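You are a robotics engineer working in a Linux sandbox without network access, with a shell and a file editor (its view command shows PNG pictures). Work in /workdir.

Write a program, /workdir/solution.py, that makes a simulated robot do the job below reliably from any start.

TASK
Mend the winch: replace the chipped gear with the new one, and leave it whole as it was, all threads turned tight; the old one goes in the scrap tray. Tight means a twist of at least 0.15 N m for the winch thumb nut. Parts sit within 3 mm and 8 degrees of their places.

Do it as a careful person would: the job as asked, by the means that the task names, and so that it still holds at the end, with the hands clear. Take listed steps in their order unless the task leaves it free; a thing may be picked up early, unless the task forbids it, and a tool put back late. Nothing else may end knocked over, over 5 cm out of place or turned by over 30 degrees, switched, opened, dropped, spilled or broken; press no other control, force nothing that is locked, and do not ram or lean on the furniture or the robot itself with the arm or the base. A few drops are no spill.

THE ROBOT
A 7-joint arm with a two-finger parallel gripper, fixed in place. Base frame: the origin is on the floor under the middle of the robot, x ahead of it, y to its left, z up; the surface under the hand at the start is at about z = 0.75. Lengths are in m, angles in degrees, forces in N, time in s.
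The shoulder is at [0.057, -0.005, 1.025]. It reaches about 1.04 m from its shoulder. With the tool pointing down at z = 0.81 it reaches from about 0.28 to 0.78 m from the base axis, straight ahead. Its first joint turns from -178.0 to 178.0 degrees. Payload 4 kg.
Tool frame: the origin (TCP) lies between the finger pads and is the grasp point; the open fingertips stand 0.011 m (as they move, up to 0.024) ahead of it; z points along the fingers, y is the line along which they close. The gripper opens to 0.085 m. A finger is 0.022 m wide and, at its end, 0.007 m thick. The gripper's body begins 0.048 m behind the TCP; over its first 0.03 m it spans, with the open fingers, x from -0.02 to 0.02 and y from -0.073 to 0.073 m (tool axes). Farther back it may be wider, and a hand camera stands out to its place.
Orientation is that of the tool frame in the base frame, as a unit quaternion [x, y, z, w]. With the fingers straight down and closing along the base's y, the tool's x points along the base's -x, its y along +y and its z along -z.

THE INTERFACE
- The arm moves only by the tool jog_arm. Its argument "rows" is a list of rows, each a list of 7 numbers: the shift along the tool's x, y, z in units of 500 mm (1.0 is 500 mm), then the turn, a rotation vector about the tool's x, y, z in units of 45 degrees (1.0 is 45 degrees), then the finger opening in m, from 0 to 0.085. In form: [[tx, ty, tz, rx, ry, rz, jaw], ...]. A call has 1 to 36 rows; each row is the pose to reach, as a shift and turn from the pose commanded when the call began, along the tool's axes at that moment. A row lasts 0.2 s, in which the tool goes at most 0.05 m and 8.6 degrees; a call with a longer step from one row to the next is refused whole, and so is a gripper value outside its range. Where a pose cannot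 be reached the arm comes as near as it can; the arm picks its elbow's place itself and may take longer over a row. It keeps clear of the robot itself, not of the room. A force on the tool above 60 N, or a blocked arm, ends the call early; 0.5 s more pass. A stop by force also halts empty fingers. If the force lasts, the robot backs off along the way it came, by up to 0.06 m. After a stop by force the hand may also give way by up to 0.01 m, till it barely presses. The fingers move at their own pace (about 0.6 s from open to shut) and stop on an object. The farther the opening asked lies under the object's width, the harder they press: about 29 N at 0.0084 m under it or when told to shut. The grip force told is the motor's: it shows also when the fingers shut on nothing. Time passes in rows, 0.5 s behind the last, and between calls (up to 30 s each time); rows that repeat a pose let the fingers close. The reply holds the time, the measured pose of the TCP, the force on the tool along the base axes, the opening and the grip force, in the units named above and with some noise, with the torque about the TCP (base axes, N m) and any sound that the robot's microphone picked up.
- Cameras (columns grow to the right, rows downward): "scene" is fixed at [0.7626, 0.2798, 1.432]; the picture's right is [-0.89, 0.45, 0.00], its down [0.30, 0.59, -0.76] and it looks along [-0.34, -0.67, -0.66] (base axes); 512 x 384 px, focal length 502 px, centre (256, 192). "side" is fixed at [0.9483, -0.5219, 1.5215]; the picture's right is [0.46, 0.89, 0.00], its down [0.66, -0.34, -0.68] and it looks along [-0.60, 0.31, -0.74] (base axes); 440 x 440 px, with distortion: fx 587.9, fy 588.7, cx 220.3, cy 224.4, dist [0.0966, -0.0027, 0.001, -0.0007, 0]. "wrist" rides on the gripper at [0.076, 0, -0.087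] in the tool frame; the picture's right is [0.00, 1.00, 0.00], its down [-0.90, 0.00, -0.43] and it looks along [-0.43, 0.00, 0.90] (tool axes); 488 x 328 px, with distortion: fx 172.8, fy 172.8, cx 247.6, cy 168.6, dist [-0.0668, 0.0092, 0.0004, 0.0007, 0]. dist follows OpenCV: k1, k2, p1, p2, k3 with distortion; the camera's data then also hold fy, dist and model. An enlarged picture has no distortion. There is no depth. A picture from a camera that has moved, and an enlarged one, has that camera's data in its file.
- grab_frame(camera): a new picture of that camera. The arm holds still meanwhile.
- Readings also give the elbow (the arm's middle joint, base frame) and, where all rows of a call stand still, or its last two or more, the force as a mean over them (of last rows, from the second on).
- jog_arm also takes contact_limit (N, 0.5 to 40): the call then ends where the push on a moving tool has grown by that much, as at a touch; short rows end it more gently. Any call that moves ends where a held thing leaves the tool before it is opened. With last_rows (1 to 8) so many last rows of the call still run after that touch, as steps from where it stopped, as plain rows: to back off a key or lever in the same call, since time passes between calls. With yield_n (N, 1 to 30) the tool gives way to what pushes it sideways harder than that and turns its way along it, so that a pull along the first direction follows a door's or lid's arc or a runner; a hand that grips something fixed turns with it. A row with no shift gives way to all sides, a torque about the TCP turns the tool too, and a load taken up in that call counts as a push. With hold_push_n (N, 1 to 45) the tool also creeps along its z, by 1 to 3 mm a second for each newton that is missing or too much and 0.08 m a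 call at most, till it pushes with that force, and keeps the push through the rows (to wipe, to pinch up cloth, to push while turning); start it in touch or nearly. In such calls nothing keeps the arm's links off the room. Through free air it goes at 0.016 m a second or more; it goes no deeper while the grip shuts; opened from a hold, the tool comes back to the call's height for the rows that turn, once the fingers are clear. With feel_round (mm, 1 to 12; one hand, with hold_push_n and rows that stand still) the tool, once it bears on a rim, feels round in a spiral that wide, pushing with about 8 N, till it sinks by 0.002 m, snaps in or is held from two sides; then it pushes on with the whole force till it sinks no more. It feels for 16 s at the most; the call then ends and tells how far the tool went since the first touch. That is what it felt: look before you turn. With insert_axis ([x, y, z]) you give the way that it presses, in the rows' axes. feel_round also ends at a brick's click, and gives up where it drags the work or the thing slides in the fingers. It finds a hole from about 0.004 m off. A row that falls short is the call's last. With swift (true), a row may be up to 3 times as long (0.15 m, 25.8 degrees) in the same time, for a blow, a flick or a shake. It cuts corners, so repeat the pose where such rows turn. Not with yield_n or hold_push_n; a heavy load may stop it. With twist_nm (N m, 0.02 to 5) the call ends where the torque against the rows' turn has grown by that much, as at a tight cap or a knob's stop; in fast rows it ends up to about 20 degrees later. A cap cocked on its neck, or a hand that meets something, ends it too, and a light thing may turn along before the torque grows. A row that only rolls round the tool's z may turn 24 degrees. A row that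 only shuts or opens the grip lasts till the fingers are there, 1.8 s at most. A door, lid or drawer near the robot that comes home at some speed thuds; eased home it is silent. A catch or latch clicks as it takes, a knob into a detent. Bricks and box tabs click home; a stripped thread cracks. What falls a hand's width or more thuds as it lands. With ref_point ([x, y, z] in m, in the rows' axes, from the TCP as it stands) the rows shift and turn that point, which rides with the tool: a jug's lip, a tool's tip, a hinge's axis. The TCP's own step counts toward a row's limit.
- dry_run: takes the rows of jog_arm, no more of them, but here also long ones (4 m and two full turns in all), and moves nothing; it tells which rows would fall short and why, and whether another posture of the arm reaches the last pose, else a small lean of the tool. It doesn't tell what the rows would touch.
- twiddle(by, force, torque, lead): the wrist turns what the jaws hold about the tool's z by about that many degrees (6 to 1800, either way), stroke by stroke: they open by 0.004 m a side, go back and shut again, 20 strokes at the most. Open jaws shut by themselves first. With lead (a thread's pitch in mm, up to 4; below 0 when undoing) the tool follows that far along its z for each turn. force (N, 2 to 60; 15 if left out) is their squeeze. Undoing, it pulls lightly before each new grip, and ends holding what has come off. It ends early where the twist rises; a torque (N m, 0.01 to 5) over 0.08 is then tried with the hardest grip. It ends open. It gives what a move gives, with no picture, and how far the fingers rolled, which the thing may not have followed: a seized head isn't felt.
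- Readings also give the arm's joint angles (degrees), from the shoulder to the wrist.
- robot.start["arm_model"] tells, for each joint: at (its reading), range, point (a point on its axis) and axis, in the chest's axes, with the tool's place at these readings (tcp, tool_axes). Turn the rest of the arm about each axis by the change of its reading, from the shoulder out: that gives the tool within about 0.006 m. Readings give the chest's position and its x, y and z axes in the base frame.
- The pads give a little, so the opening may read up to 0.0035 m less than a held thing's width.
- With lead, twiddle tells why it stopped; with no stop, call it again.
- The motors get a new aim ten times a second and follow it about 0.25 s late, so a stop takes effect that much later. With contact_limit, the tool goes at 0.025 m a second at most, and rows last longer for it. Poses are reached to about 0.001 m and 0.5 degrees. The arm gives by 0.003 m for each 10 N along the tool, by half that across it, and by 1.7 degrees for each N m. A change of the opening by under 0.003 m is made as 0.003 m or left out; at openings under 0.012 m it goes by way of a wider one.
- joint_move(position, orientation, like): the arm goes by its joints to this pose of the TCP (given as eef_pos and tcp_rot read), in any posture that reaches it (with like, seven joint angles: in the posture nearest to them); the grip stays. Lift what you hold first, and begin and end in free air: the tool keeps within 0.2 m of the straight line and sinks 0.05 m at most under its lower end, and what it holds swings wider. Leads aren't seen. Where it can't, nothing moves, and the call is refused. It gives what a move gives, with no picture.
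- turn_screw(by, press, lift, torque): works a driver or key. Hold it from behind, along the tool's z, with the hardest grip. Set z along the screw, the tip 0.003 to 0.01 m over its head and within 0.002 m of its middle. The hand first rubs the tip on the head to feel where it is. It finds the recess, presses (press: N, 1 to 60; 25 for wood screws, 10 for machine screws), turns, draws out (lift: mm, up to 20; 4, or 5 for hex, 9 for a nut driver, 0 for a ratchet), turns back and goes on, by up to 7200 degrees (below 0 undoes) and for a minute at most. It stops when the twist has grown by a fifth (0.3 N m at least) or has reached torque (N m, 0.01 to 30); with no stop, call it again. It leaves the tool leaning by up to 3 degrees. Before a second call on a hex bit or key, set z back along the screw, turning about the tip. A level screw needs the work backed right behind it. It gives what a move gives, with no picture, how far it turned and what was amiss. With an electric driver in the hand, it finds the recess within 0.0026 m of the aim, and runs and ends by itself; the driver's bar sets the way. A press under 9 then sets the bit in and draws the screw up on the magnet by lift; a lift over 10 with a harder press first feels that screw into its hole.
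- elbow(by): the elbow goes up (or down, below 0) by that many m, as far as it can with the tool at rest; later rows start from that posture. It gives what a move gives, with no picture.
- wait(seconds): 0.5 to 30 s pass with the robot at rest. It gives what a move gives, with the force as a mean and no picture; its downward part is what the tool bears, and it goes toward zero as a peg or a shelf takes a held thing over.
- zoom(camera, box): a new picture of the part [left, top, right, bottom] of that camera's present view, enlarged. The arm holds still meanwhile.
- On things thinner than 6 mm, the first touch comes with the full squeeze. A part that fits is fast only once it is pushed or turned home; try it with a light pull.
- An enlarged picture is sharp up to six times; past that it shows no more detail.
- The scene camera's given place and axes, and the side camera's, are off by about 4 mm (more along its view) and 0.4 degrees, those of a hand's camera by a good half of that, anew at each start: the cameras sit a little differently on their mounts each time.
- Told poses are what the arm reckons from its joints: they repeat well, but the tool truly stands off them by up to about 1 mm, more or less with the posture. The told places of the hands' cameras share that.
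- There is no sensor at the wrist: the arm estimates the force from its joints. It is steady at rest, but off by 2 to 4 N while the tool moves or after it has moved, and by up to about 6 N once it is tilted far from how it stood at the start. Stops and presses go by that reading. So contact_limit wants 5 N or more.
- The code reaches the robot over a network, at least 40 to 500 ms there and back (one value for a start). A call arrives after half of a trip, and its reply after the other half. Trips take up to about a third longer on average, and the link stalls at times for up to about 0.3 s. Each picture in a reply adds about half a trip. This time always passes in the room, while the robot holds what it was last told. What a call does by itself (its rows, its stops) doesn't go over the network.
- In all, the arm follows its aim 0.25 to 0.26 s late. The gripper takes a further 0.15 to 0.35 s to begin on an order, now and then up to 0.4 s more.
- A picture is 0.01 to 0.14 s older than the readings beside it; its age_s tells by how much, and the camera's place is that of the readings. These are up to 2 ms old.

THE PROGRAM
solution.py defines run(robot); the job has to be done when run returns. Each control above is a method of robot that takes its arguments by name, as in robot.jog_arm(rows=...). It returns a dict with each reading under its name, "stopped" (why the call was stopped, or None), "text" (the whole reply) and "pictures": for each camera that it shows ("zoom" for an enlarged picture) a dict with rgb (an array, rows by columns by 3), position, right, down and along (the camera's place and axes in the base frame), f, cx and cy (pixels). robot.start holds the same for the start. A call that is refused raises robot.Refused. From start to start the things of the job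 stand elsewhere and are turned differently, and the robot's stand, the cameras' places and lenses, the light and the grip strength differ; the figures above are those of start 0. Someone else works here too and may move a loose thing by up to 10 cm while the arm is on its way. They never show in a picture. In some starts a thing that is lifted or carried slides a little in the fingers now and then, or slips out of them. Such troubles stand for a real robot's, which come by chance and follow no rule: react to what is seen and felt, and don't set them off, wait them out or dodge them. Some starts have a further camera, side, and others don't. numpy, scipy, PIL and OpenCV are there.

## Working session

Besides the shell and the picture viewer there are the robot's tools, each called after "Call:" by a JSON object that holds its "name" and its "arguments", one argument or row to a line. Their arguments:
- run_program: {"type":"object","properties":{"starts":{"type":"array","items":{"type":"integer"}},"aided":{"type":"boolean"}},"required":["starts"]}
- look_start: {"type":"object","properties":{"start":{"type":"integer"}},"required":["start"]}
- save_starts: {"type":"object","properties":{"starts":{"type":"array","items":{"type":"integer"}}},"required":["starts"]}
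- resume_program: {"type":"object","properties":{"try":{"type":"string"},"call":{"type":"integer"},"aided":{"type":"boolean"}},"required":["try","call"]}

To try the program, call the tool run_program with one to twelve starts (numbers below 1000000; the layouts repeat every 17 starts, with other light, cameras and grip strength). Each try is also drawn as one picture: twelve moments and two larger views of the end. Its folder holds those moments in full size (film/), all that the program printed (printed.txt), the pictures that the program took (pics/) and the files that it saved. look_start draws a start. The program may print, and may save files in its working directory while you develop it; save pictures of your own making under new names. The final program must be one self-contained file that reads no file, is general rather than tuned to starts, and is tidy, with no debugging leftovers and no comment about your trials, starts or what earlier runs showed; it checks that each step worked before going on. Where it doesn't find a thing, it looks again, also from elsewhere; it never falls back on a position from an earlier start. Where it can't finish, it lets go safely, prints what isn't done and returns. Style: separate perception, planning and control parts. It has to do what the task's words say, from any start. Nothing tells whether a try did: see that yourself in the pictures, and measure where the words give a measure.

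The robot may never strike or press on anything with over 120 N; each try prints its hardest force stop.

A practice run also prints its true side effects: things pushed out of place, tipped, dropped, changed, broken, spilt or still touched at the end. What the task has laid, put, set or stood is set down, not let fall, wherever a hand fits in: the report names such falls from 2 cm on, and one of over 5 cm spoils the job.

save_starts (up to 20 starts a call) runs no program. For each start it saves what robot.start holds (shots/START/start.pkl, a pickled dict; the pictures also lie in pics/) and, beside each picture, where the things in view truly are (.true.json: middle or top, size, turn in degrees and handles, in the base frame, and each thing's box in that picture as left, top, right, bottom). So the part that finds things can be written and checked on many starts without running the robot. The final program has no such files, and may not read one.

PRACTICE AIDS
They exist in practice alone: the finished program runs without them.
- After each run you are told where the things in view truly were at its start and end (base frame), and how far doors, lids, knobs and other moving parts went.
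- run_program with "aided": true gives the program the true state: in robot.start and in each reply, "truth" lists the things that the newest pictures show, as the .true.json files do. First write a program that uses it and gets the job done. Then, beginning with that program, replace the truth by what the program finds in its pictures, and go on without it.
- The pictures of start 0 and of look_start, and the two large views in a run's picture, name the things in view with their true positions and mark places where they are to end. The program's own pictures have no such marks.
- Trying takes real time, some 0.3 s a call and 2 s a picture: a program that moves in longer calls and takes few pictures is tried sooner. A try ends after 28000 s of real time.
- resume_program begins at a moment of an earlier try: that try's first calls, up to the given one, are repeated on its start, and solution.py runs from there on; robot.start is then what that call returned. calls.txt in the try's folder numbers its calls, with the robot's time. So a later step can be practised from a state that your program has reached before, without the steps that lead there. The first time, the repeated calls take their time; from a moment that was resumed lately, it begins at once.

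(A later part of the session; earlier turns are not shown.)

Call:
{"name": "run_program", "arguments": {
  "starts": [1700,3401,5102,6803,8504,10205]
}}

```text
start 1700: the program ran to its end; ended at 867 s after 320 calls; force stops 0; side effects: none; picture: runs/032_start1700/film.png
truly, at the start (base frame, m): new gear middle [0.656, -0.175, 0.764], turned -7.0 degrees; drum gear middle [0.575, -0.337, 0.8], turned -135.0 degrees; bridge bar middle [0.592, -0.32, 0.821], turned -135.0 degrees; winch thumb nut middle [0.643, -0.269, 0.833], turned -135.0 degrees; winch thumb nut middle [0.541, -0.371, 0.833], turned -135.0 degrees; chipped gear middle [0.6, -0.312, 0.8], turned -135.0 degrees; scrap tray top [0.442, -0.473, 0.754], turned 56.0 degrees
truly, at the end (base frame, m): new gear middle [0.6, -0.312, 0.8], turned -15.0 degrees; drum gear middle [0.575, -0.338, 0.8], turned -140.0 degrees; bridge bar middle [0.592, -0.321, 0.821], turned -135.0 degrees; winch thumb nut middle [0.643, -0.269, 0.833], turned 75.0 degrees; winch thumb nut middle [0.541, -0.371, 0.833], turned 61.0 degrees; chipped gear middle [0.442, -0.474, 0.768], turned -155.0 degrees; scrap tray top [0.442, -0.473, 0.754], turned 56.0 degrees; dynamo crank middle [0.738, -0.333, 0.818], turned to 0.0 degrees (shut 0.0, open 360.0); hand dynamo middle [0.764, -0.311, 0.773], turned -140.0 degrees; propeller middle [0.75, -0.508, 0.81], turned -127.0 degrees; scrap tray middle [0.442, -0.473, 0.762], turned 56.0 degrees; fan switch middle [0.7, -0.591, 0.776], turned to -14.0 degrees (shut -14.0, open 14.0); propeller middle [0.883, -0.472, 0.812], turned -177.0 degrees; battery fan model middle [0.757, -0.566, 0.786], turned -127.0 degrees; double-a battery middle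 [0.762, -0.578, 0.768], turned -37.0 degrees; double-a battery middle [0.756, -0.592, 0.768], turned 143.0 degrees
truly, parts that move: dynamo crank turns from 0 (shut) to 360 (open) degrees: 0 at the start, 0 to 0 on the way, 0 at the end; fan switch turns from -14 (shut) to 14 (open) degrees: -14 at the start, -14 to -14 on the way, -14 at the end; lamp head turns from 0 (shut) to 60 (open) degrees: -0 at the start, -0 to -0 on the way, -0 at the end; fan second spring slides from 0 (shut) to 9 (open) mm: 8.4 at the start, 8.4 to 8.4 on the way, 8.4 at the end
Done: find the winch
Done: look over the bench
Done: take off the first thumb nut
Done: take off the second thumb nut
Done: take off the bridge bar
Done: take off the drum gear
Done: put the chipped gear in the scrap tray
Done: fit the new gear
Done: fit the drum gear
Done: fit the bridge bar
Done: screw the first thumb nut on tight
Done: screw the second thumb nut on tight
Done: check that the chipped gear is still in the tray
The winch is mended.

start 3401: the program ran to its end; ended at 806 s after 321 calls; force stops 0; side effects: none; picture: runs/032_start3401/film.png
truly, at the start (base frame, m): new gear middle [0.4, -0.546, 0.764], turned 118.0 degrees; drum gear middle [0.268, -0.645, 0.8], turned -180.0 degrees; bridge bar middle [0.292, -0.645, 0.821], turned -180.0 degrees; winch thumb nut middle [0.364, -0.645, 0.833], turned -180.0 degrees; winch thumb nut middle [0.22, -0.645, 0.833], turned -180.0 degrees; chipped gear middle [0.304, -0.645, 0.8], turned -180.0 degrees; scrap tray top [0.076, -0.648, 0.754], turned -6.0 degrees; scrap tray middle [0.076, -0.648, 0.762], turned -6.0 degrees
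truly, at the end (base frame, m): new gear middle [0.304, -0.645, 0.8], turned 106.0 degrees; drum gear middle [0.268, -0.645, 0.8], turned -177.0 degrees; bridge bar middle [0.292, -0.645, 0.821], turned 180.0 degrees; winch thumb nut middle [0.364, -0.645, 0.833], turned 27.0 degrees; winch thumb nut middle [0.22, -0.645, 0.833], turned 28.0 degrees; chipped gear middle [0.075, -0.646, 0.768], turned 161.0 degrees; scrap tray top [0.076, -0.649, 0.754], turned -6.0 degrees; dynamo crank middle [0.387, -0.757, 0.818], turned to 0.0 degrees (shut 0.0, open 360.0); hand dynamo middle [0.42, -0.76, 0.773], turned 175.0 degrees; propeller middle [0.271, -0.889, 0.81], turned -172.0 degrees; scrap tray middle [0.076, -0.649, 0.762], turned -6.0 degrees; fan switch middle [0.177, -0.913, 0.776], turned to -14.0 degrees (shut -14.0, open 14.0); battery fan model middle [0.235, -0.935, 0.786], turned -172.0 degrees; propeller middle [0.391, -0.958, 0.812], turned 138.0 degrees; double-a battery middle [0.23, -0.948, 0.768], turned -82.0 degrees; double-a battery middle [0.216, -0.954, 0.768], turned 98.0 degrees
truly, parts that move: dynamo crank turns from 0 (shut) to 360 (open) degrees: 0 at the start, 0 to 0 on the way, 0 at the end; fan switch turns from -14 (shut) to 14 (open) degrees: -14 at the start, -14 to -14 on the way, -14 at the end; lamp head turns from 0 (shut) to 60 (open) degrees: -0 at the start, -0 to -0 on the way, -0 at the end; fan second spring slides from 0 (shut) to 9 (open) mm: 8.4 at the start, 8.4 to 8.4 on the way, 8.4 at the end
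Done: find the winch
Done: look over the bench
Done: take off the first thumb nut
Done: take off the second thumb nut
Done: take off the bridge bar
Done: take off the drum gear
Done: put the chipped gear in the scrap tray
Done: fit the new gear
Done: fit the drum gear
Done: fit the bridge bar
Done: screw the first thumb nut on tight
Done: screw the second thumb nut on tight
Done: check that the chipped gear is still in the tray
The winch is mended.

start 5102: the program ran to its end; ended at 796 s after 327 calls; force stops 0; side effects: none; picture: runs/032_start5102/film.png
truly, at the start (base frame, m): new gear middle [0.164, -0.541, 0.764], turned 108.0 degrees; drum gear middle [0.168, -0.645, 0.8], turned 180.0 degrees; bridge bar middle [0.192, -0.645, 0.821], turned 180.0 degrees; winch thumb nut middle [0.264, -0.645, 0.833], turned 180.0 degrees; winch thumb nut middle [0.12, -0.645, 0.833], turned 180.0 degrees; chipped gear middle [0.204, -0.645, 0.8], turned 180.0 degrees; scrap tray top [0.011, -0.575, 0.754], turned 22.0 degrees; scrap tray middle [0.011, -0.575, 0.762], turned 22.0 degrees; dynamo crank middle [0.286, -0.757, 0.818], turned to 0.0 degrees (shut 0.0, open 360.0)
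truly, at the end (base frame, m): new gear middle [0.204, -0.645, 0.8], turned 106.0 degrees; drum gear middle [0.168, -0.645, 0.8], turned 165.0 degrees; bridge bar middle [0.192, -0.645, 0.821], turned -180.0 degrees; winch thumb nut middle [0.264, -0.645, 0.833], turned 22.0 degrees; winch thumb nut middle [0.12, -0.645, 0.833], turned 5.0 degrees; chipped gear middle [0.01, -0.576, 0.768], turned 164.0 degrees; scrap tray top [0.011, -0.575, 0.754], turned 22.0 degrees; dynamo crank middle [0.286, -0.757, 0.818], turned to 0.0 degrees (shut 0.0, open 360.0); hand dynamo middle [0.32, -0.76, 0.773], turned 175.0 degrees; propeller middle [0.171, -0.889, 0.81], turned -172.0 degrees; scrap tray middle [0.011, -0.575, 0.762], turned 22.0 degrees; fan switch middle [0.077, -0.913, 0.776], turned to -14.0 degrees (shut -14.0, open 14.0); battery fan model middle [0.135, -0.935, 0.786], turned -172.0 degrees; double-a battery middle [0.13, -0.948, 0.768], turned -82.0 degrees; double-a battery middle [0.115, -0.954, 0.768], turned 98.0 degrees; solar fan model middle [0.304, -1.011, 0.788], turned 138.0 degrees
truly, parts that move: dynamo crank turns from 0 (shut) to 360 (open) degrees: 0 at the start, 0 to 0 on the way, 0 at the end; fan switch turns from -14 (shut) to 14 (open) degrees: -14 at the start, -14 to -14 on the way, -14 at the end; lamp head turns from 0 (shut) to 60 (open) degrees: -0 at the start, -0 to -0 on the way, -0 at the end; fan second spring slides from 0 (shut) to 9 (open) mm: 8.4 at the start, 8.4 to 8.4 on the way, 8.4 at the end
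Done: find the winch
Done: look over the bench
Done: take off the first thumb nut
Done: take off the second thumb nut
Done: take off the bridge bar
Done: take off the drum gear
Done: put the chipped gear in the scrap tray
Done: fit the new gear
Done: fit the drum gear
Done: fit the bridge bar
Done: screw the first thumb nut on tight
Done: screw the second thumb nut on tight
Done: check that the chipped gear is still in the tray
The winch is mended.

start 6803: the program ran to its end; ended at 866 s after 348 calls; force stops 0; side effects: none; picture: runs/032_start6803/film.png
truly, at the start (base frame, m): new gear middle [0.347, -0.443, 0.764], turned -142.0 degrees; drum gear middle [0.168, -0.545, 0.8], turned -180.0 degrees; bridge bar middle [0.192, -0.545, 0.821], turned -180.0 degrees; winch thumb nut middle [0.264, -0.545, 0.833], turned -180.0 degrees; winch thumb nut middle [0.12, -0.545, 0.833], turned -180.0 degrees; chipped gear middle [0.204, -0.545, 0.8], turned -180.0 degrees; scrap tray top [0.066, -0.439, 0.754], turned -9.0 degrees; dynamo crank middle [0.287, -0.657, 0.818], turned to 0.0 degrees (shut 0.0, open 360.0); hand dynamo middle [0.32, -0.66, 0.773], turned 175.0 degrees; scrap tray middle [0.066, -0.439, 0.762], turned -9.0 degrees; plywood board middle [0.57, -0.45, 0.754], turned 166.0 degrees
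truly, at the end (base frame, m): new gear middle [0.204, -0.545, 0.8], turned -150.0 degrees; drum gear middle [0.168, -0.545, 0.8], turned 168.0 degrees; bridge bar middle [0.193, -0.545, 0.821], turned 180.0 degrees; winch thumb nut middle [0.264, -0.545, 0.833], turned 20.0 degrees; winch thumb nut middle [0.12, -0.545, 0.833], turned 6.0 degrees; chipped gear middle [0.066, -0.437, 0.768], turned 168.0 degrees; scrap tray top [0.066, -0.439, 0.754], turned -9.0 degrees; dynamo crank middle [0.287, -0.657, 0.818], turned to 0.0 degrees (shut 0.0, open 360.0); hand dynamo middle [0.32, -0.66, 0.773], turned 175.0 degrees; scrap tray middle [0.066, -0.439, 0.762], turned -9.0 degrees; propeller middle [0.171, -0.789, 0.81], turned -172.0 degrees; fan switch middle [0.077, -0.813, 0.776], turned to -14.0 degrees (shut -14.0, open 14.0); propeller middle [0.291, -0.858, 0.812], turned 138.0 degrees; battery fan model middle [0.135, -0.835, 0.786], turned -172.0 degrees; double-a battery middle [0.13, -0.848, 0.768], turned -82.0 degrees; double-a battery middle [0.116, -0.854, 0.768], turned 98.0 degrees
truly, parts that move: dynamo crank turns from 0 (shut) to 360 (open) degrees: 0 at the start, 0 to 0 on the way, 0 at the end; fan switch turns from -14 (shut) to 14 (open) degrees: -14 at the start, -14 to -14 on the way, -14 at the end; fan second spring slides from 0 (shut) to 9 (open) mm: 8.4 at the start, 8.4 to 8.4 on the way, 8.4 at the end
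Done: find the winch
Done: look over the bench
Done: take off the first thumb nut
Done: take off the second thumb nut
Done: take off the bridge bar
Done: take off the drum gear
Done: put the chipped gear in the scrap tray
Done: fit the new gear
Trouble while trying to fit the drum gear: the fingers did not close on the drum gear
Done: fit the drum gear
Done: fit the bridge bar
Done: screw the first thumb nut on tight
Done: screw the second thumb nut on tight
Done: check that the chipped gear is still in the tray
The winch is mended.

start 8504: the program ran to its end; ended at 784 s after 313 calls; force stops 0; side effects: none; picture: runs/032_start8504/film.png
truly, at the start (base frame, m): new gear middle [0.384, -0.369, 0.764], turned 148.0 degrees; drum gear middle [0.218, -0.495, 0.8], turned 180.0 degrees; bridge bar middle [0.242, -0.495, 0.821], turned 180.0 degrees; winch thumb nut middle [0.314, -0.495, 0.833], turned 180.0 degrees; winch thumb nut middle [0.17, -0.495, 0.833], turned 180.0 degrees; chipped gear middle [0.254, -0.495, 0.8], turned 180.0 degrees; scrap tray top [0.162, -0.382, 0.754], turned 171.0 degrees; scrap tray middle [0.162, -0.382, 0.762], turned 171.0 degrees; dynamo crank middle [0.336, -0.607, 0.818], turned to 0.0 degrees (shut 0.0, open 360.0); propeller middle [0.221, -0.739, 0.81], turned -172.0 degrees; fan switch middle [0.127, -0.763, 0.776], turned to -14.0 degrees (shut -14.0, open 14.0); large pulley middle [-0.095, -0.665, 0.751], turned 167.0 degrees; round motor middle [-0.067, -0.696, 0.756], turned 180.0 degrees; hand dynamo middle [0.37, -0.61, 0.773], turned 175.0 degrees; drive belt middle [-0.094, -0.67, 0.751]
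truly, at the end (base frame, m): new gear middle [0.254, -0.495, 0.8], turned 105.0 degrees; drum gear middle [0.218, -0.495, 0.8], turned -165.0 degrees; bridge bar middle [0.241, -0.495, 0.821], turned 180.0 degrees; winch thumb nut middle [0.314, -0.495, 0.833], turned 19.0 degrees; winch thumb nut middle [0.17, -0.495, 0.833], turned 8.0 degrees; chipped gear middle [0.163, -0.381, 0.768], turned 176.0 degrees; scrap tray top [0.162, -0.382, 0.754], turned 171.0 degrees; dynamo crank middle [0.336, -0.607, 0.818], turned to 0.0 degrees (shut 0.0, open 360.0); hand dynamo middle [0.37, -0.61, 0.773], turned 175.0 degrees; scrap tray middle [0.162, -0.382, 0.762], turned 171.0 degrees; propeller middle [0.221, -0.739, 0.81], turned -172.0 degrees; fan switch middle [0.127, -0.763, 0.776], turned to -14.0 degrees (shut -14.0, open 14.0); propeller middle [0.34, -0.808, 0.812], turned 138.0 degrees; battery fan model middle [0.185, -0.785, 0.786], turned -172.0 degrees; double-a battery middle [0.18, -0.798, 0.768], turned -82.0 degrees; double-a battery middle [0.166, -0.804, 0.768], turned 98.0 degrees
truly, parts that move: dynamo crank turns from 0 (shut) to 360 (open) degrees: 0 at the start, 0 to 0 on the way, 0 at the end; fan switch turns from -14 (shut) to 14 (open) degrees: -14 at the start, -14 to -14 on the way, -14 at the end; lamp head turns from 0 (shut) to 60 (open) degrees: -0 at the start, -0 to -0 on the way, -0 at the end
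Done: find the winch
Done: look over the bench
Done: take off the first thumb nut
Done: take off the second thumb nut
Done: take off the bridge bar
Done: take off the drum gear
Done: put the chipped gear in the scrap tray
Done: fit the new gear
Done: fit the drum gear
Done: fit the bridge bar
Done: screw the first thumb nut on tight
Done: screw the second thumb nut on tight
Done: check that the chipped gear is still in the tray
The winch is mended.

start 10205: the program ran to its end; ended at 793 s after 322 calls; force stops 0; side effects: none; picture: runs/032_start10205/film.png
truly, at the start (base frame, m): new gear middle [0.18, -0.492, 0.764], turned -164.0 degrees; drum gear middle [0.218, -0.595, 0.8], turned -180.0 degrees; bridge bar middle [0.242, -0.595, 0.821], turned -180.0 degrees; winch thumb nut middle [0.314, -0.595, 0.833], turned -180.0 degrees; winch thumb nut middle [0.17, -0.595, 0.833], turned -180.0 degrees; chipped gear middle [0.254, -0.595, 0.8], turned -180.0 degrees; scrap tray top [0.037, -0.51, 0.754], turned 154.0 degrees; scrap tray middle [0.037, -0.51, 0.762], turned 154.0 degrees
truly, at the end (base frame, m): new gear middle [0.254, -0.595, 0.8], turned -163.0 degrees; drum gear middle [0.218, -0.595, 0.8], turned 161.0 degrees; bridge bar middle [0.243, -0.595, 0.821], turned 180.0 degrees; winch thumb nut middle [0.314, -0.595, 0.833], turned 19.0 degrees; winch thumb nut middle [0.17, -0.595, 0.833], turned -61.0 degrees; chipped gear middle [0.039, -0.508, 0.768], turned 161.0 degrees; scrap tray top [0.037, -0.51, 0.754], turned 154.0 degrees; dynamo crank middle [0.337, -0.707, 0.818], turned to 0.0 degrees (shut 0.0, open 360.0); hand dynamo middle [0.37, -0.71, 0.773], turned 175.0 degrees; propeller middle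 [0.221, -0.839, 0.81], turned -172.0 degrees; scrap tray middle [0.037, -0.51, 0.762], turned 154.0 degrees; fan switch middle [0.127, -0.863, 0.776], turned to -14.0 degrees (shut -14.0, open 14.0); propeller middle [0.341, -0.908, 0.812], turned 138.0 degrees; battery fan model middle [0.185, -0.885, 0.786], turned -172.0 degrees; double-a battery middle [0.18, -0.898, 0.768], turned -82.0 degrees; double-a battery middle [0.166, -0.904, 0.768], turned 98.0 degrees
truly, parts that move: dynamo crank turns from 0 (shut) to 360 (open) degrees: 0 at the start, 0 to 0 on the way, 0 at the end; fan switch turns from -14 (shut) to 14 (open) degrees: -14 at the start, -14 to -14 on the way, -14 at the end; lamp head turns from 0 (shut) to 60 (open) degrees: -0 at the start, -0 to -0 on the way, -0 at the end; fan second spring slides from 0 (shut) to 9 (open) mm: 8.4 at the start, 8.4 to 8.4 on the way, 8.4 at the end
Done: find the winch
Done: look over the bench
Done: take off the first thumb nut
Done: take off the second thumb nut
Done: take off the bridge bar
Done: take off the drum gear
Done: put the chipped gear in the scrap tray
Done: fit the new gear
Done: fit the drum gear
Done: fit the bridge bar
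Done: screw the first thumb nut on tight
Done: screw the second thumb nut on tight
Done: check that the chipped gear is still in the tray
The winch is mended.
```

```bash
cd /workdir && md5sum solution.py && wc -l solution.py
```

```text
730eda70c378da2c4f5730d1a48c471c  solution.py
1692 solution.py
```

Call:
{"name": "run_program", "arguments": {
  "starts": [11906,13607,15308,17009],
  "aided": false
}}

```text
start 11906: the program ran to its end; ended at 827 s after 357 calls; force stops 0; side effects: none; picture: runs/033_start11906/film.png
truly, at the start (base frame, m): new gear middle [0.31, -0.354, 0.764], turned 88.0 degrees; drum gear middle [0.268, -0.495, 0.8], turned -180.0 degrees; bridge bar middle [0.292, -0.495, 0.821], turned -180.0 degrees; winch thumb nut middle [0.364, -0.495, 0.833], turned -180.0 degrees; winch thumb nut middle [0.22, -0.495, 0.833], turned -180.0 degrees; chipped gear middle [0.304, -0.495, 0.8], turned -180.0 degrees; scrap tray top [0.096, -0.5, 0.754], turned -111.0 degrees; scrap tray middle [0.096, -0.5, 0.762], turned -111.0 degrees; red holder lead middle [-0.114, -0.626, 0.751]; large pulley middle [-0.044, -0.665, 0.751], turned 167.0 degrees; drive belt middle [-0.044, -0.67, 0.751]; round motor middle [-0.016, -0.696, 0.756], turned -180.0 degrees; black holder lead middle [-0.136, -0.655, 0.751]; flat-sided motor middle [-0.065, -0.708, 0.757], turned 174.0 degrees; battery holder middle [-0.105, -0.706, 0.757], turned 172.0 degrees; large motor clip middle [-0.016, -0.73, 0.755], turned -180.0 degrees
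truly, at the end (base frame, m): new gear middle [0.304, -0.495, 0.8], turned 14.0 degrees; drum gear middle [0.268, -0.495, 0.8], turned -159.0 degrees; bridge bar middle [0.292, -0.495, 0.821], turned -180.0 degrees; winch thumb nut middle [0.364, -0.495, 0.833], turned -1.0 degrees; winch thumb nut middle [0.22, -0.495, 0.833], turned 14.0 degrees; chipped gear middle [0.096, -0.504, 0.768], turned 159.0 degrees; scrap tray top [0.096, -0.5, 0.754], turned -111.0 degrees; dynamo crank middle [0.387, -0.607, 0.818], turned to 0.0 degrees (shut 0.0, open 360.0); hand dynamo middle [0.42, -0.61, 0.773], turned 175.0 degrees; propeller middle [0.271, -0.739, 0.81], turned -172.0 degrees; scrap tray middle [0.096, -0.5, 0.762], turned -111.0 degrees; fan switch middle [0.177, -0.763, 0.776], turned to -14.0 degrees (shut -14.0, open 14.0); propeller middle [0.391, -0.808, 0.812], turned 138.0 degrees; battery fan model middle [0.235, -0.785, 0.786], turned -172.0 degrees; double-a battery middle [0.23, -0.798, 0.768], turned -82.0 degrees; double-a battery middle [0.216, -0.804, 0.768], turned 98.0 degrees
truly, parts that move: dynamo crank turns from 0 (shut) to 360 (open) degrees: 0 at the start, 0 to 0 on the way, 0 at the end; fan switch turns from -14 (shut) to 14 (open) degrees: -14 at the start, -14 to -14 on the way, -14 at the end; fan second spring slides from 0 (shut) to 9 (open) mm: 8.4 at the start, 8.4 to 8.4 on the way, 8.4 at the end; lamp head turns from 0 (shut) to 60 (open) degrees: -0 at the start, -0 to -0 on the way, -0 at the end
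Trouble while trying to find the winch: the fingers did not meet the bar where it was seen
Done: find the winch
Done: look over the bench
Done: take off the first thumb nut
Done: take off the second thumb nut
Done: take off the bridge bar
Done: take off the drum gear
Done: put the chipped gear in the scrap tray
Done: fit the new gear
Done: fit the drum gear
Done: fit the bridge bar
Done: screw the first thumb nut on tight
Done: screw the second thumb nut on tight
Done: check that the chipped gear is still in the tray
The winch is mended.

start 13607: the program ran to its end; ended at 803 s after 349 calls; force stops 0; side effects: none; picture: runs/033_start13607/film.png
truly, at the start (base frame, m): new gear middle [0.167, -0.429, 0.764], turned -110.0 degrees; drum gear middle [0.168, -0.545, 0.8], turned 180.0 degrees; bridge bar middle [0.192, -0.545, 0.821], turned 180.0 degrees; winch thumb nut middle [0.264, -0.545, 0.833], turned 180.0 degrees; winch thumb nut middle [0.12, -0.545, 0.833], turned 180.0 degrees; chipped gear middle [0.204, -0.545, 0.8], turned 180.0 degrees; scrap tray top [0.001, -0.53, 0.754], turned -153.0 degrees; dynamo crank middle [0.286, -0.657, 0.818], turned to 0.0 degrees (shut 0.0, open 360.0); scrap tray middle [0.001, -0.53, 0.762], turned -153.0 degrees
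truly, at the end (base frame, m): new gear middle [0.204, -0.545, 0.8], turned -104.0 degrees; drum gear middle [0.168, -0.545, 0.8], turned 179.0 degrees; bridge bar middle [0.192, -0.544, 0.821], turned 180.0 degrees; winch thumb nut middle [0.264, -0.545, 0.833], turned 16.0 degrees; winch thumb nut middle [0.12, -0.545, 0.833], turned 8.0 degrees; chipped gear middle [0.0, -0.53, 0.768], turned 160.0 degrees; scrap tray top [0.001, -0.53, 0.754], turned -153.0 degrees; dynamo crank middle [0.286, -0.657, 0.818], turned to 0.0 degrees (shut 0.0, open 360.0); hand dynamo middle [0.32, -0.66, 0.773], turned 175.0 degrees; propeller middle [0.171, -0.789, 0.81], turned -172.0 degrees; scrap tray middle [0.001, -0.53, 0.762], turned -153.0 degrees; fan switch middle [0.077, -0.813, 0.776], turned to -14.0 degrees (shut -14.0, open 14.0); propeller middle [0.29, -0.858, 0.812], turned 138.0 degrees; battery fan model middle [0.135, -0.835, 0.786], turned -172.0 degrees; double-a battery middle [0.13, -0.848, 0.768], turned -82.0 degrees; double-a battery middle [0.115, -0.854, 0.768], turned 98.0 degrees
truly, parts that move: dynamo crank turns from 0 (shut) to 360 (open) degrees: 0 at the start, 0 to 0 on the way, 0 at the end; fan switch turns from -14 (shut) to 14 (open) degrees: -14 at the start, -14 to -14 on the way, -14 at the end; lamp head turns from 0 (shut) to 60 (open) degrees: -0 at the start, -0 to -0 on the way, -0 at the end; fan second spring slides from 0 (shut) to 9 (open) mm: 8.4 at the start, 8.4 to 8.4 on the way, 8.4 at the end
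Done: find the winch
Done: look over the bench
Done: take off the first thumb nut
Done: take off the second thumb nut
Done: take off the bridge bar
Done: take off the drum gear
Done: put the chipped gear in the scrap tray
Done: fit the new gear
Done: fit the drum gear
Done: fit the bridge bar
Done: screw the first thumb nut on tight
Trouble while trying to screw the second thumb nut on tight: the fingers did not close on the second thumb nut
Done: screw the second thumb nut on tight
Done: check that the chipped gear is still in the tray
The winch is mended.

start 15308: the program ran to its end; ended at 832 s after 311 calls; force stops 0; side effects: none; picture: runs/033_start15308/film.png
truly, at the start (base frame, m): new gear middle [0.254, -0.397, 0.764], turned -63.0 degrees; drum gear middle [0.318, -0.545, 0.8], turned 180.0 degrees; bridge bar middle [0.342, -0.545, 0.821], turned 180.0 degrees; winch thumb nut middle [0.414, -0.545, 0.833], turned 180.0 degrees; winch thumb nut middle [0.27, -0.545, 0.833], turned 180.0 degrees; chipped gear middle [0.354, -0.545, 0.8], turned 180.0 degrees; scrap tray top [0.138, -0.493, 0.754], turned 176.0 degrees; scrap tray middle [0.138, -0.493, 0.762], turned 176.0 degrees; red holder lead middle [-0.064, -0.676, 0.751]; black holder lead middle [-0.087, -0.705, 0.751]; large pulley middle [0.005, -0.715, 0.751], turned 167.0 degrees; drive belt middle [0.006, -0.72, 0.751]; triple-a battery middle [-0.125, -0.738, 0.755], turned 179.0 degrees; triple-a battery middle [-0.126, -0.749, 0.755], turned -180.0 degrees; battery holder middle [-0.055, -0.756, 0.757], turned 172.0 degrees; flat-sided motor middle [-0.015, -0.758, 0.757], turned 174.0 degrees
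truly, at the end (base frame, m): new gear middle [0.354, -0.545, 0.8], turned -136.0 degrees; drum gear middle [0.318, -0.545, 0.8], turned 177.0 degrees; bridge bar middle [0.342, -0.545, 0.821], turned 180.0 degrees; winch thumb nut middle [0.414, -0.545, 0.833], turned 4.0 degrees; winch thumb nut middle [0.27, -0.545, 0.833], turned 17.0 degrees; chipped gear middle [0.137, -0.493, 0.768], turned 163.0 degrees; scrap tray top [0.138, -0.493, 0.754], turned 176.0 degrees; dynamo crank middle [0.436, -0.657, 0.818], turned to 0.0 degrees (shut 0.0, open 360.0); hand dynamo middle [0.47, -0.66, 0.773], turned 175.0 degrees; propeller middle [0.321, -0.789, 0.81], turned -172.0 degrees; scrap tray middle [0.138, -0.493, 0.762], turned 176.0 degrees; fan switch middle [0.227, -0.813, 0.776], turned to -14.0 degrees (shut -14.0, open 14.0); propeller middle [0.44, -0.858, 0.812], turned 138.0 degrees; battery fan model middle [0.285, -0.835, 0.786], turned -172.0 degrees; double-a battery middle [0.28, -0.848, 0.768], turned -82.0 degrees; double-a battery middle [0.265, -0.854, 0.768], turned 98.0 degrees
truly, parts that move: dynamo crank turns from 0 (shut) to 360 (open) degrees: 0 at the start, 0 to 0 on the way, 0 at the end; fan switch turns from -14 (shut) to 14 (open) degrees: -14 at the start, -14 to -14 on the way, -14 at the end; lamp head turns from 0 (shut) to 60 (open) degrees: -0 at the start, -0 to -0 on the way, -0 at the end; fan second spring slides from 0 (shut) to 9 (open) mm: 8.4 at the start, 8.4 to 8.4 on the way, 8.4 at the end; round motor shaft turns from 0 (shut) to 360 (open) degrees: -0 at the start, -0 to -0 on the way, -0 at the end
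Done: find the winch
Done: look over the bench
Done: take off the first thumb nut
Done: take off the second thumb nut
Done: take off the bridge bar
Done: take off the drum gear
Done: put the chipped gear in the scrap tray
Done: fit the new gear
Done: fit the drum gear
Done: fit the bridge bar
Done: screw the first thumb nut on tight
Done: screw the second thumb nut on tight
Done: check that the chipped gear is still in the tray
The winch is mended.

start 17009: the program ran to its end; ended at 845 s after 368 calls; force stops 0; side effects: none; picture: runs/033_start17009/film.png
truly, at the start (base frame, m): new gear middle [0.338, -0.477, 0.764], turned -41.0 degrees; drum gear middle [0.268, -0.595, 0.8], turned -180.0 degrees; bridge bar middle [0.292, -0.595, 0.821], turned -180.0 degrees; winch thumb nut middle [0.364, -0.595, 0.833], turned -180.0 degrees; winch thumb nut middle [0.22, -0.595, 0.833], turned -180.0 degrees; chipped gear middle [0.304, -0.595, 0.8], turned -180.0 degrees; scrap tray top [0.119, -0.615, 0.754], turned 75.0 degrees; scrap tray middle [0.119, -0.615, 0.762], turned 75.0 degrees
truly, at the end (base frame, m): new gear middle [0.304, -0.595, 0.8], turned -78.0 degrees; drum gear middle [0.268, -0.595, 0.8], turned -161.0 degrees; bridge bar middle [0.292, -0.595, 0.821], turned 180.0 degrees; winch thumb nut middle [0.364, -0.595, 0.833], turned 16.0 degrees; winch thumb nut middle [0.22, -0.595, 0.833], turned 25.0 degrees; chipped gear middle [0.116, -0.612, 0.768], turned 164.0 degrees; scrap tray top [0.119, -0.615, 0.754], turned 75.0 degrees; dynamo crank middle [0.387, -0.707, 0.818], turned to 0.0 degrees (shut 0.0, open 360.0); hand dynamo middle [0.42, -0.71, 0.773], turned 175.0 degrees; scrap tray middle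 [0.119, -0.615, 0.762], turned 75.0 degrees; propeller middle [0.271, -0.839, 0.81], turned -172.0 degrees; fan switch middle [0.177, -0.863, 0.776], turned to -14.0 degrees (shut -14.0, open 14.0); propeller middle [0.391, -0.908, 0.812], turned 138.0 degrees; battery fan model middle [0.235, -0.885, 0.786], turned -172.0 degrees; double-a battery middle [0.23, -0.898, 0.768], turned -82.0 degrees; double-a battery middle [0.216, -0.904, 0.768], turned 98.0 degrees
truly, parts that move: dynamo crank turns from 0 (shut) to 360 (open) degrees: 0 at the start, 0 to 0 on the way, 0 at the end; fan switch turns from -14 (shut) to 14 (open) degrees: -14 at the start, -14 to -14 on the way, -14 at the end; fan second spring slides from 0 (shut) to 9 (open) mm: 8.4 at the start, 8.4 to 8.4 on the way, 8.4 at the end; lamp head turns from 0 (shut) to 60 (open) degrees: -0 at the start, -0 to -0 on the way, -0 at the end
Done: find the winch
Done: look over the bench
Done: take off the first thumb nut
Done: take off the second thumb nut
Done: take off the bridge bar
Done: take off the drum gear
Done: put the chipped gear in the scrap tray
Done: fit the new gear
Done: fit the drum gear
Trouble while trying to fit the bridge bar: the fingers did not close on the bridge bar
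Done: fit the bridge bar
Done: screw the first thumb nut on tight
Done: screw the second thumb nut on tight
Done: check that the chipped gear is still in the tray
The winch is mended.
```

```bash
cd /workdir; ls runs/033_start11906 runs/033_start11906/pics | head -40; head -30 runs/033_start11906/calls.txt | cut -c1-220; grep -n "did not meet the bar" -B45 -A25 solution.py | head -150
```

```text
runs/033_start11906:
calls.txt
film
film.png
pics
printed.txt
solution.py

runs/033_start11906/pics:
000_scene.json
000_scene.png
000_side.json
000_side.png
000_wrist.json
000_wrist.png
002_zoom.json
002_zoom.png
004_zoom.json
004_zoom.png
007_zoom.json
007_zoom.png
009_zoom.json
009_zoom.png
012_zoom.json
012_zoom.png
014_zoom.json
014_zoom.png
016_zoom.json
016_zoom.png
019_zoom.json
019_zoom.png
021_zoom.json
021_zoom.png
036_zoom.json
036_zoom.png
038_zoom.json
038_zoom.png
041_zoom.json
041_zoom.png
043_zoom.json
1 2.6 s jog_arm
2 2.6 s zoom
3 3.7 s jog_arm
4 3.8 s zoom
5 7.0 s jog_arm
6 7.1 s zoom
7 10.3 s jog_arm
8 10.4 s zoom
9 13.7 s jog_arm
10 13.7 s zoom
11 15.2 s jog_arm
12 15.2 s zoom
13 18.5 s jog_arm
14 18.6 s zoom
15 21.8 s jog_arm
16 21.9 s zoom
17 25.1 s jog_arm
18 25.2 s zoom
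19 41.3 s jog_arm
20 42.9 s jog_arm
21 44.0 s jog_arm
22 44.8 s jog_arm
23 45.6 s jog_arm
24 47.0 s jog_arm
25 48.3 s jog_arm
26 49.0 s jog_arm
27 50.6 s jog_arm
28 55.9 s jog_arm
29 57.5 s jog_arm
30 57.6 s zoom
1264-            view.blockers.append((part.shape, view.hand * part.grip))
1265-        return view
1266-
1267-    def look_round(self, centre, points=None, offset=-20.0):
1268-        """Views from four sides, with the hand empty and at a height where it is free."""
1269-        hands, views = views_all_round(centre, offset), []
1270-        self.arm.jaw = 85
1271-        for hand in hands if self.arm.wrist < 0 else hands[::-1]:
1272-            self.arm.go(hand)
1273-            views.append(self.look(points))
1274-        return views
1275-
1276-    def sight_winch(self):
1277-        """A rough pose of the winch, from the fixed cameras or from wherever the hand has to go."""
1278-        def rounds():
1279-            yield [View(picture) for picture in self.robot.start["pictures"].values()]
1280-            start = self.arm.pose
1281-            for swing in (0, -40, -80, 40, 80):
1282-                self.arm.go(lookout_pose(bearing(start.p) + swing))
1283-                yield [self.look(), View(self.robot.grab_frame(camera="scene")["pictures"]["scene"])]
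1284-
1285-        for views in rounds():
1286-            match, pose = max(map(find_whole_winch, views), key=lambda item: item[0])
1287-            if match > 0.3:
1288-                self.arm.go(views_all_round(pose(UP * 210))[0])
1289-                match, pose = find_whole_winch(self.look())
1290-                if match > 0.4:
1291-                    return pose
1292-        raise Trouble("the winch is nowhere to be seen")
1293-
1294-    def find_winch(self):
1295-        """Finds the winch, calibrates the hand camera on it and feels how high it stands."""
1296-        winch = self.sight_winch()
1297-        corners = winch(WHOLE_WINCH.corners)
1298-        views = [view for height in (270, 135) for view in self.look_round(winch(UP * height), corners)]
1299-        winch, share = self.camera.calibrate(views, winch)
1300-        if share < 0.45:
1301-            raise Trouble("the winch does not show clearly")
1302-        touching = Pose.upright(winch(UP * (NUT_Z + fingertip_depth(0))), work_yaw(winch))
1303-        self.arm.jaw = 0
1304-        self.arm.go(touching.moved(UP * 45))
1305-        self.arm.settle(touching.moved(UP * 10))
1306-        error = self.arm.press(touching.p[2], 14)
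1307-        self.arm.go(touching.moved(UP * 45))
1308-        if abs(error) > 9:
1309:            raise Trouble("the fingers did not meet the bar where it was seen")
1310-        self.camera.raise_by(error)
1311-        self.bench.set_whole_winch(winch.moved(UP * error))
1312-
1313-    def survey(self):
1314-        """Checks that the loose things are where they were, seeks those that are not, and maps the
1315-        free parts of the bench."""
1316-        bench = self.bench
1317-        views = self.look_round(bench.winch.pose(self.VANTAGES[0]))
1318-        for thing in bench.loose:
1319-            if not thing.lost and not thing.mounted:
1320-                thing.lost = colour_score(views, thing.shape, bench.solids(thing), thing.pose.p[2])(thing.pose) < 0.5
1321-        for thing in bench.loose:
1322-            if thing.lost:
1323-                self.search(thing, views)
1324-        bench.map_clutter(views)
1325-
1326-    def search(self, thing, views):
1327-        """Seeks a lost thing in the views, and then from farther vantages."""
1328-        tried = []
1329-        for vantage in self.VANTAGES:
1330-            views = views or self.look_round(self.bench.winch.pose(vantage))
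1331-            if thing is self.bench.tray and self.spot_tray(views):
1332-                return
1333-            for place in [] if thing is self.bench.tray else likely_places(self.bench, thing, views)[:3]:
1334-                if all(level_distance(place, other) > 15 for other in tried):
```

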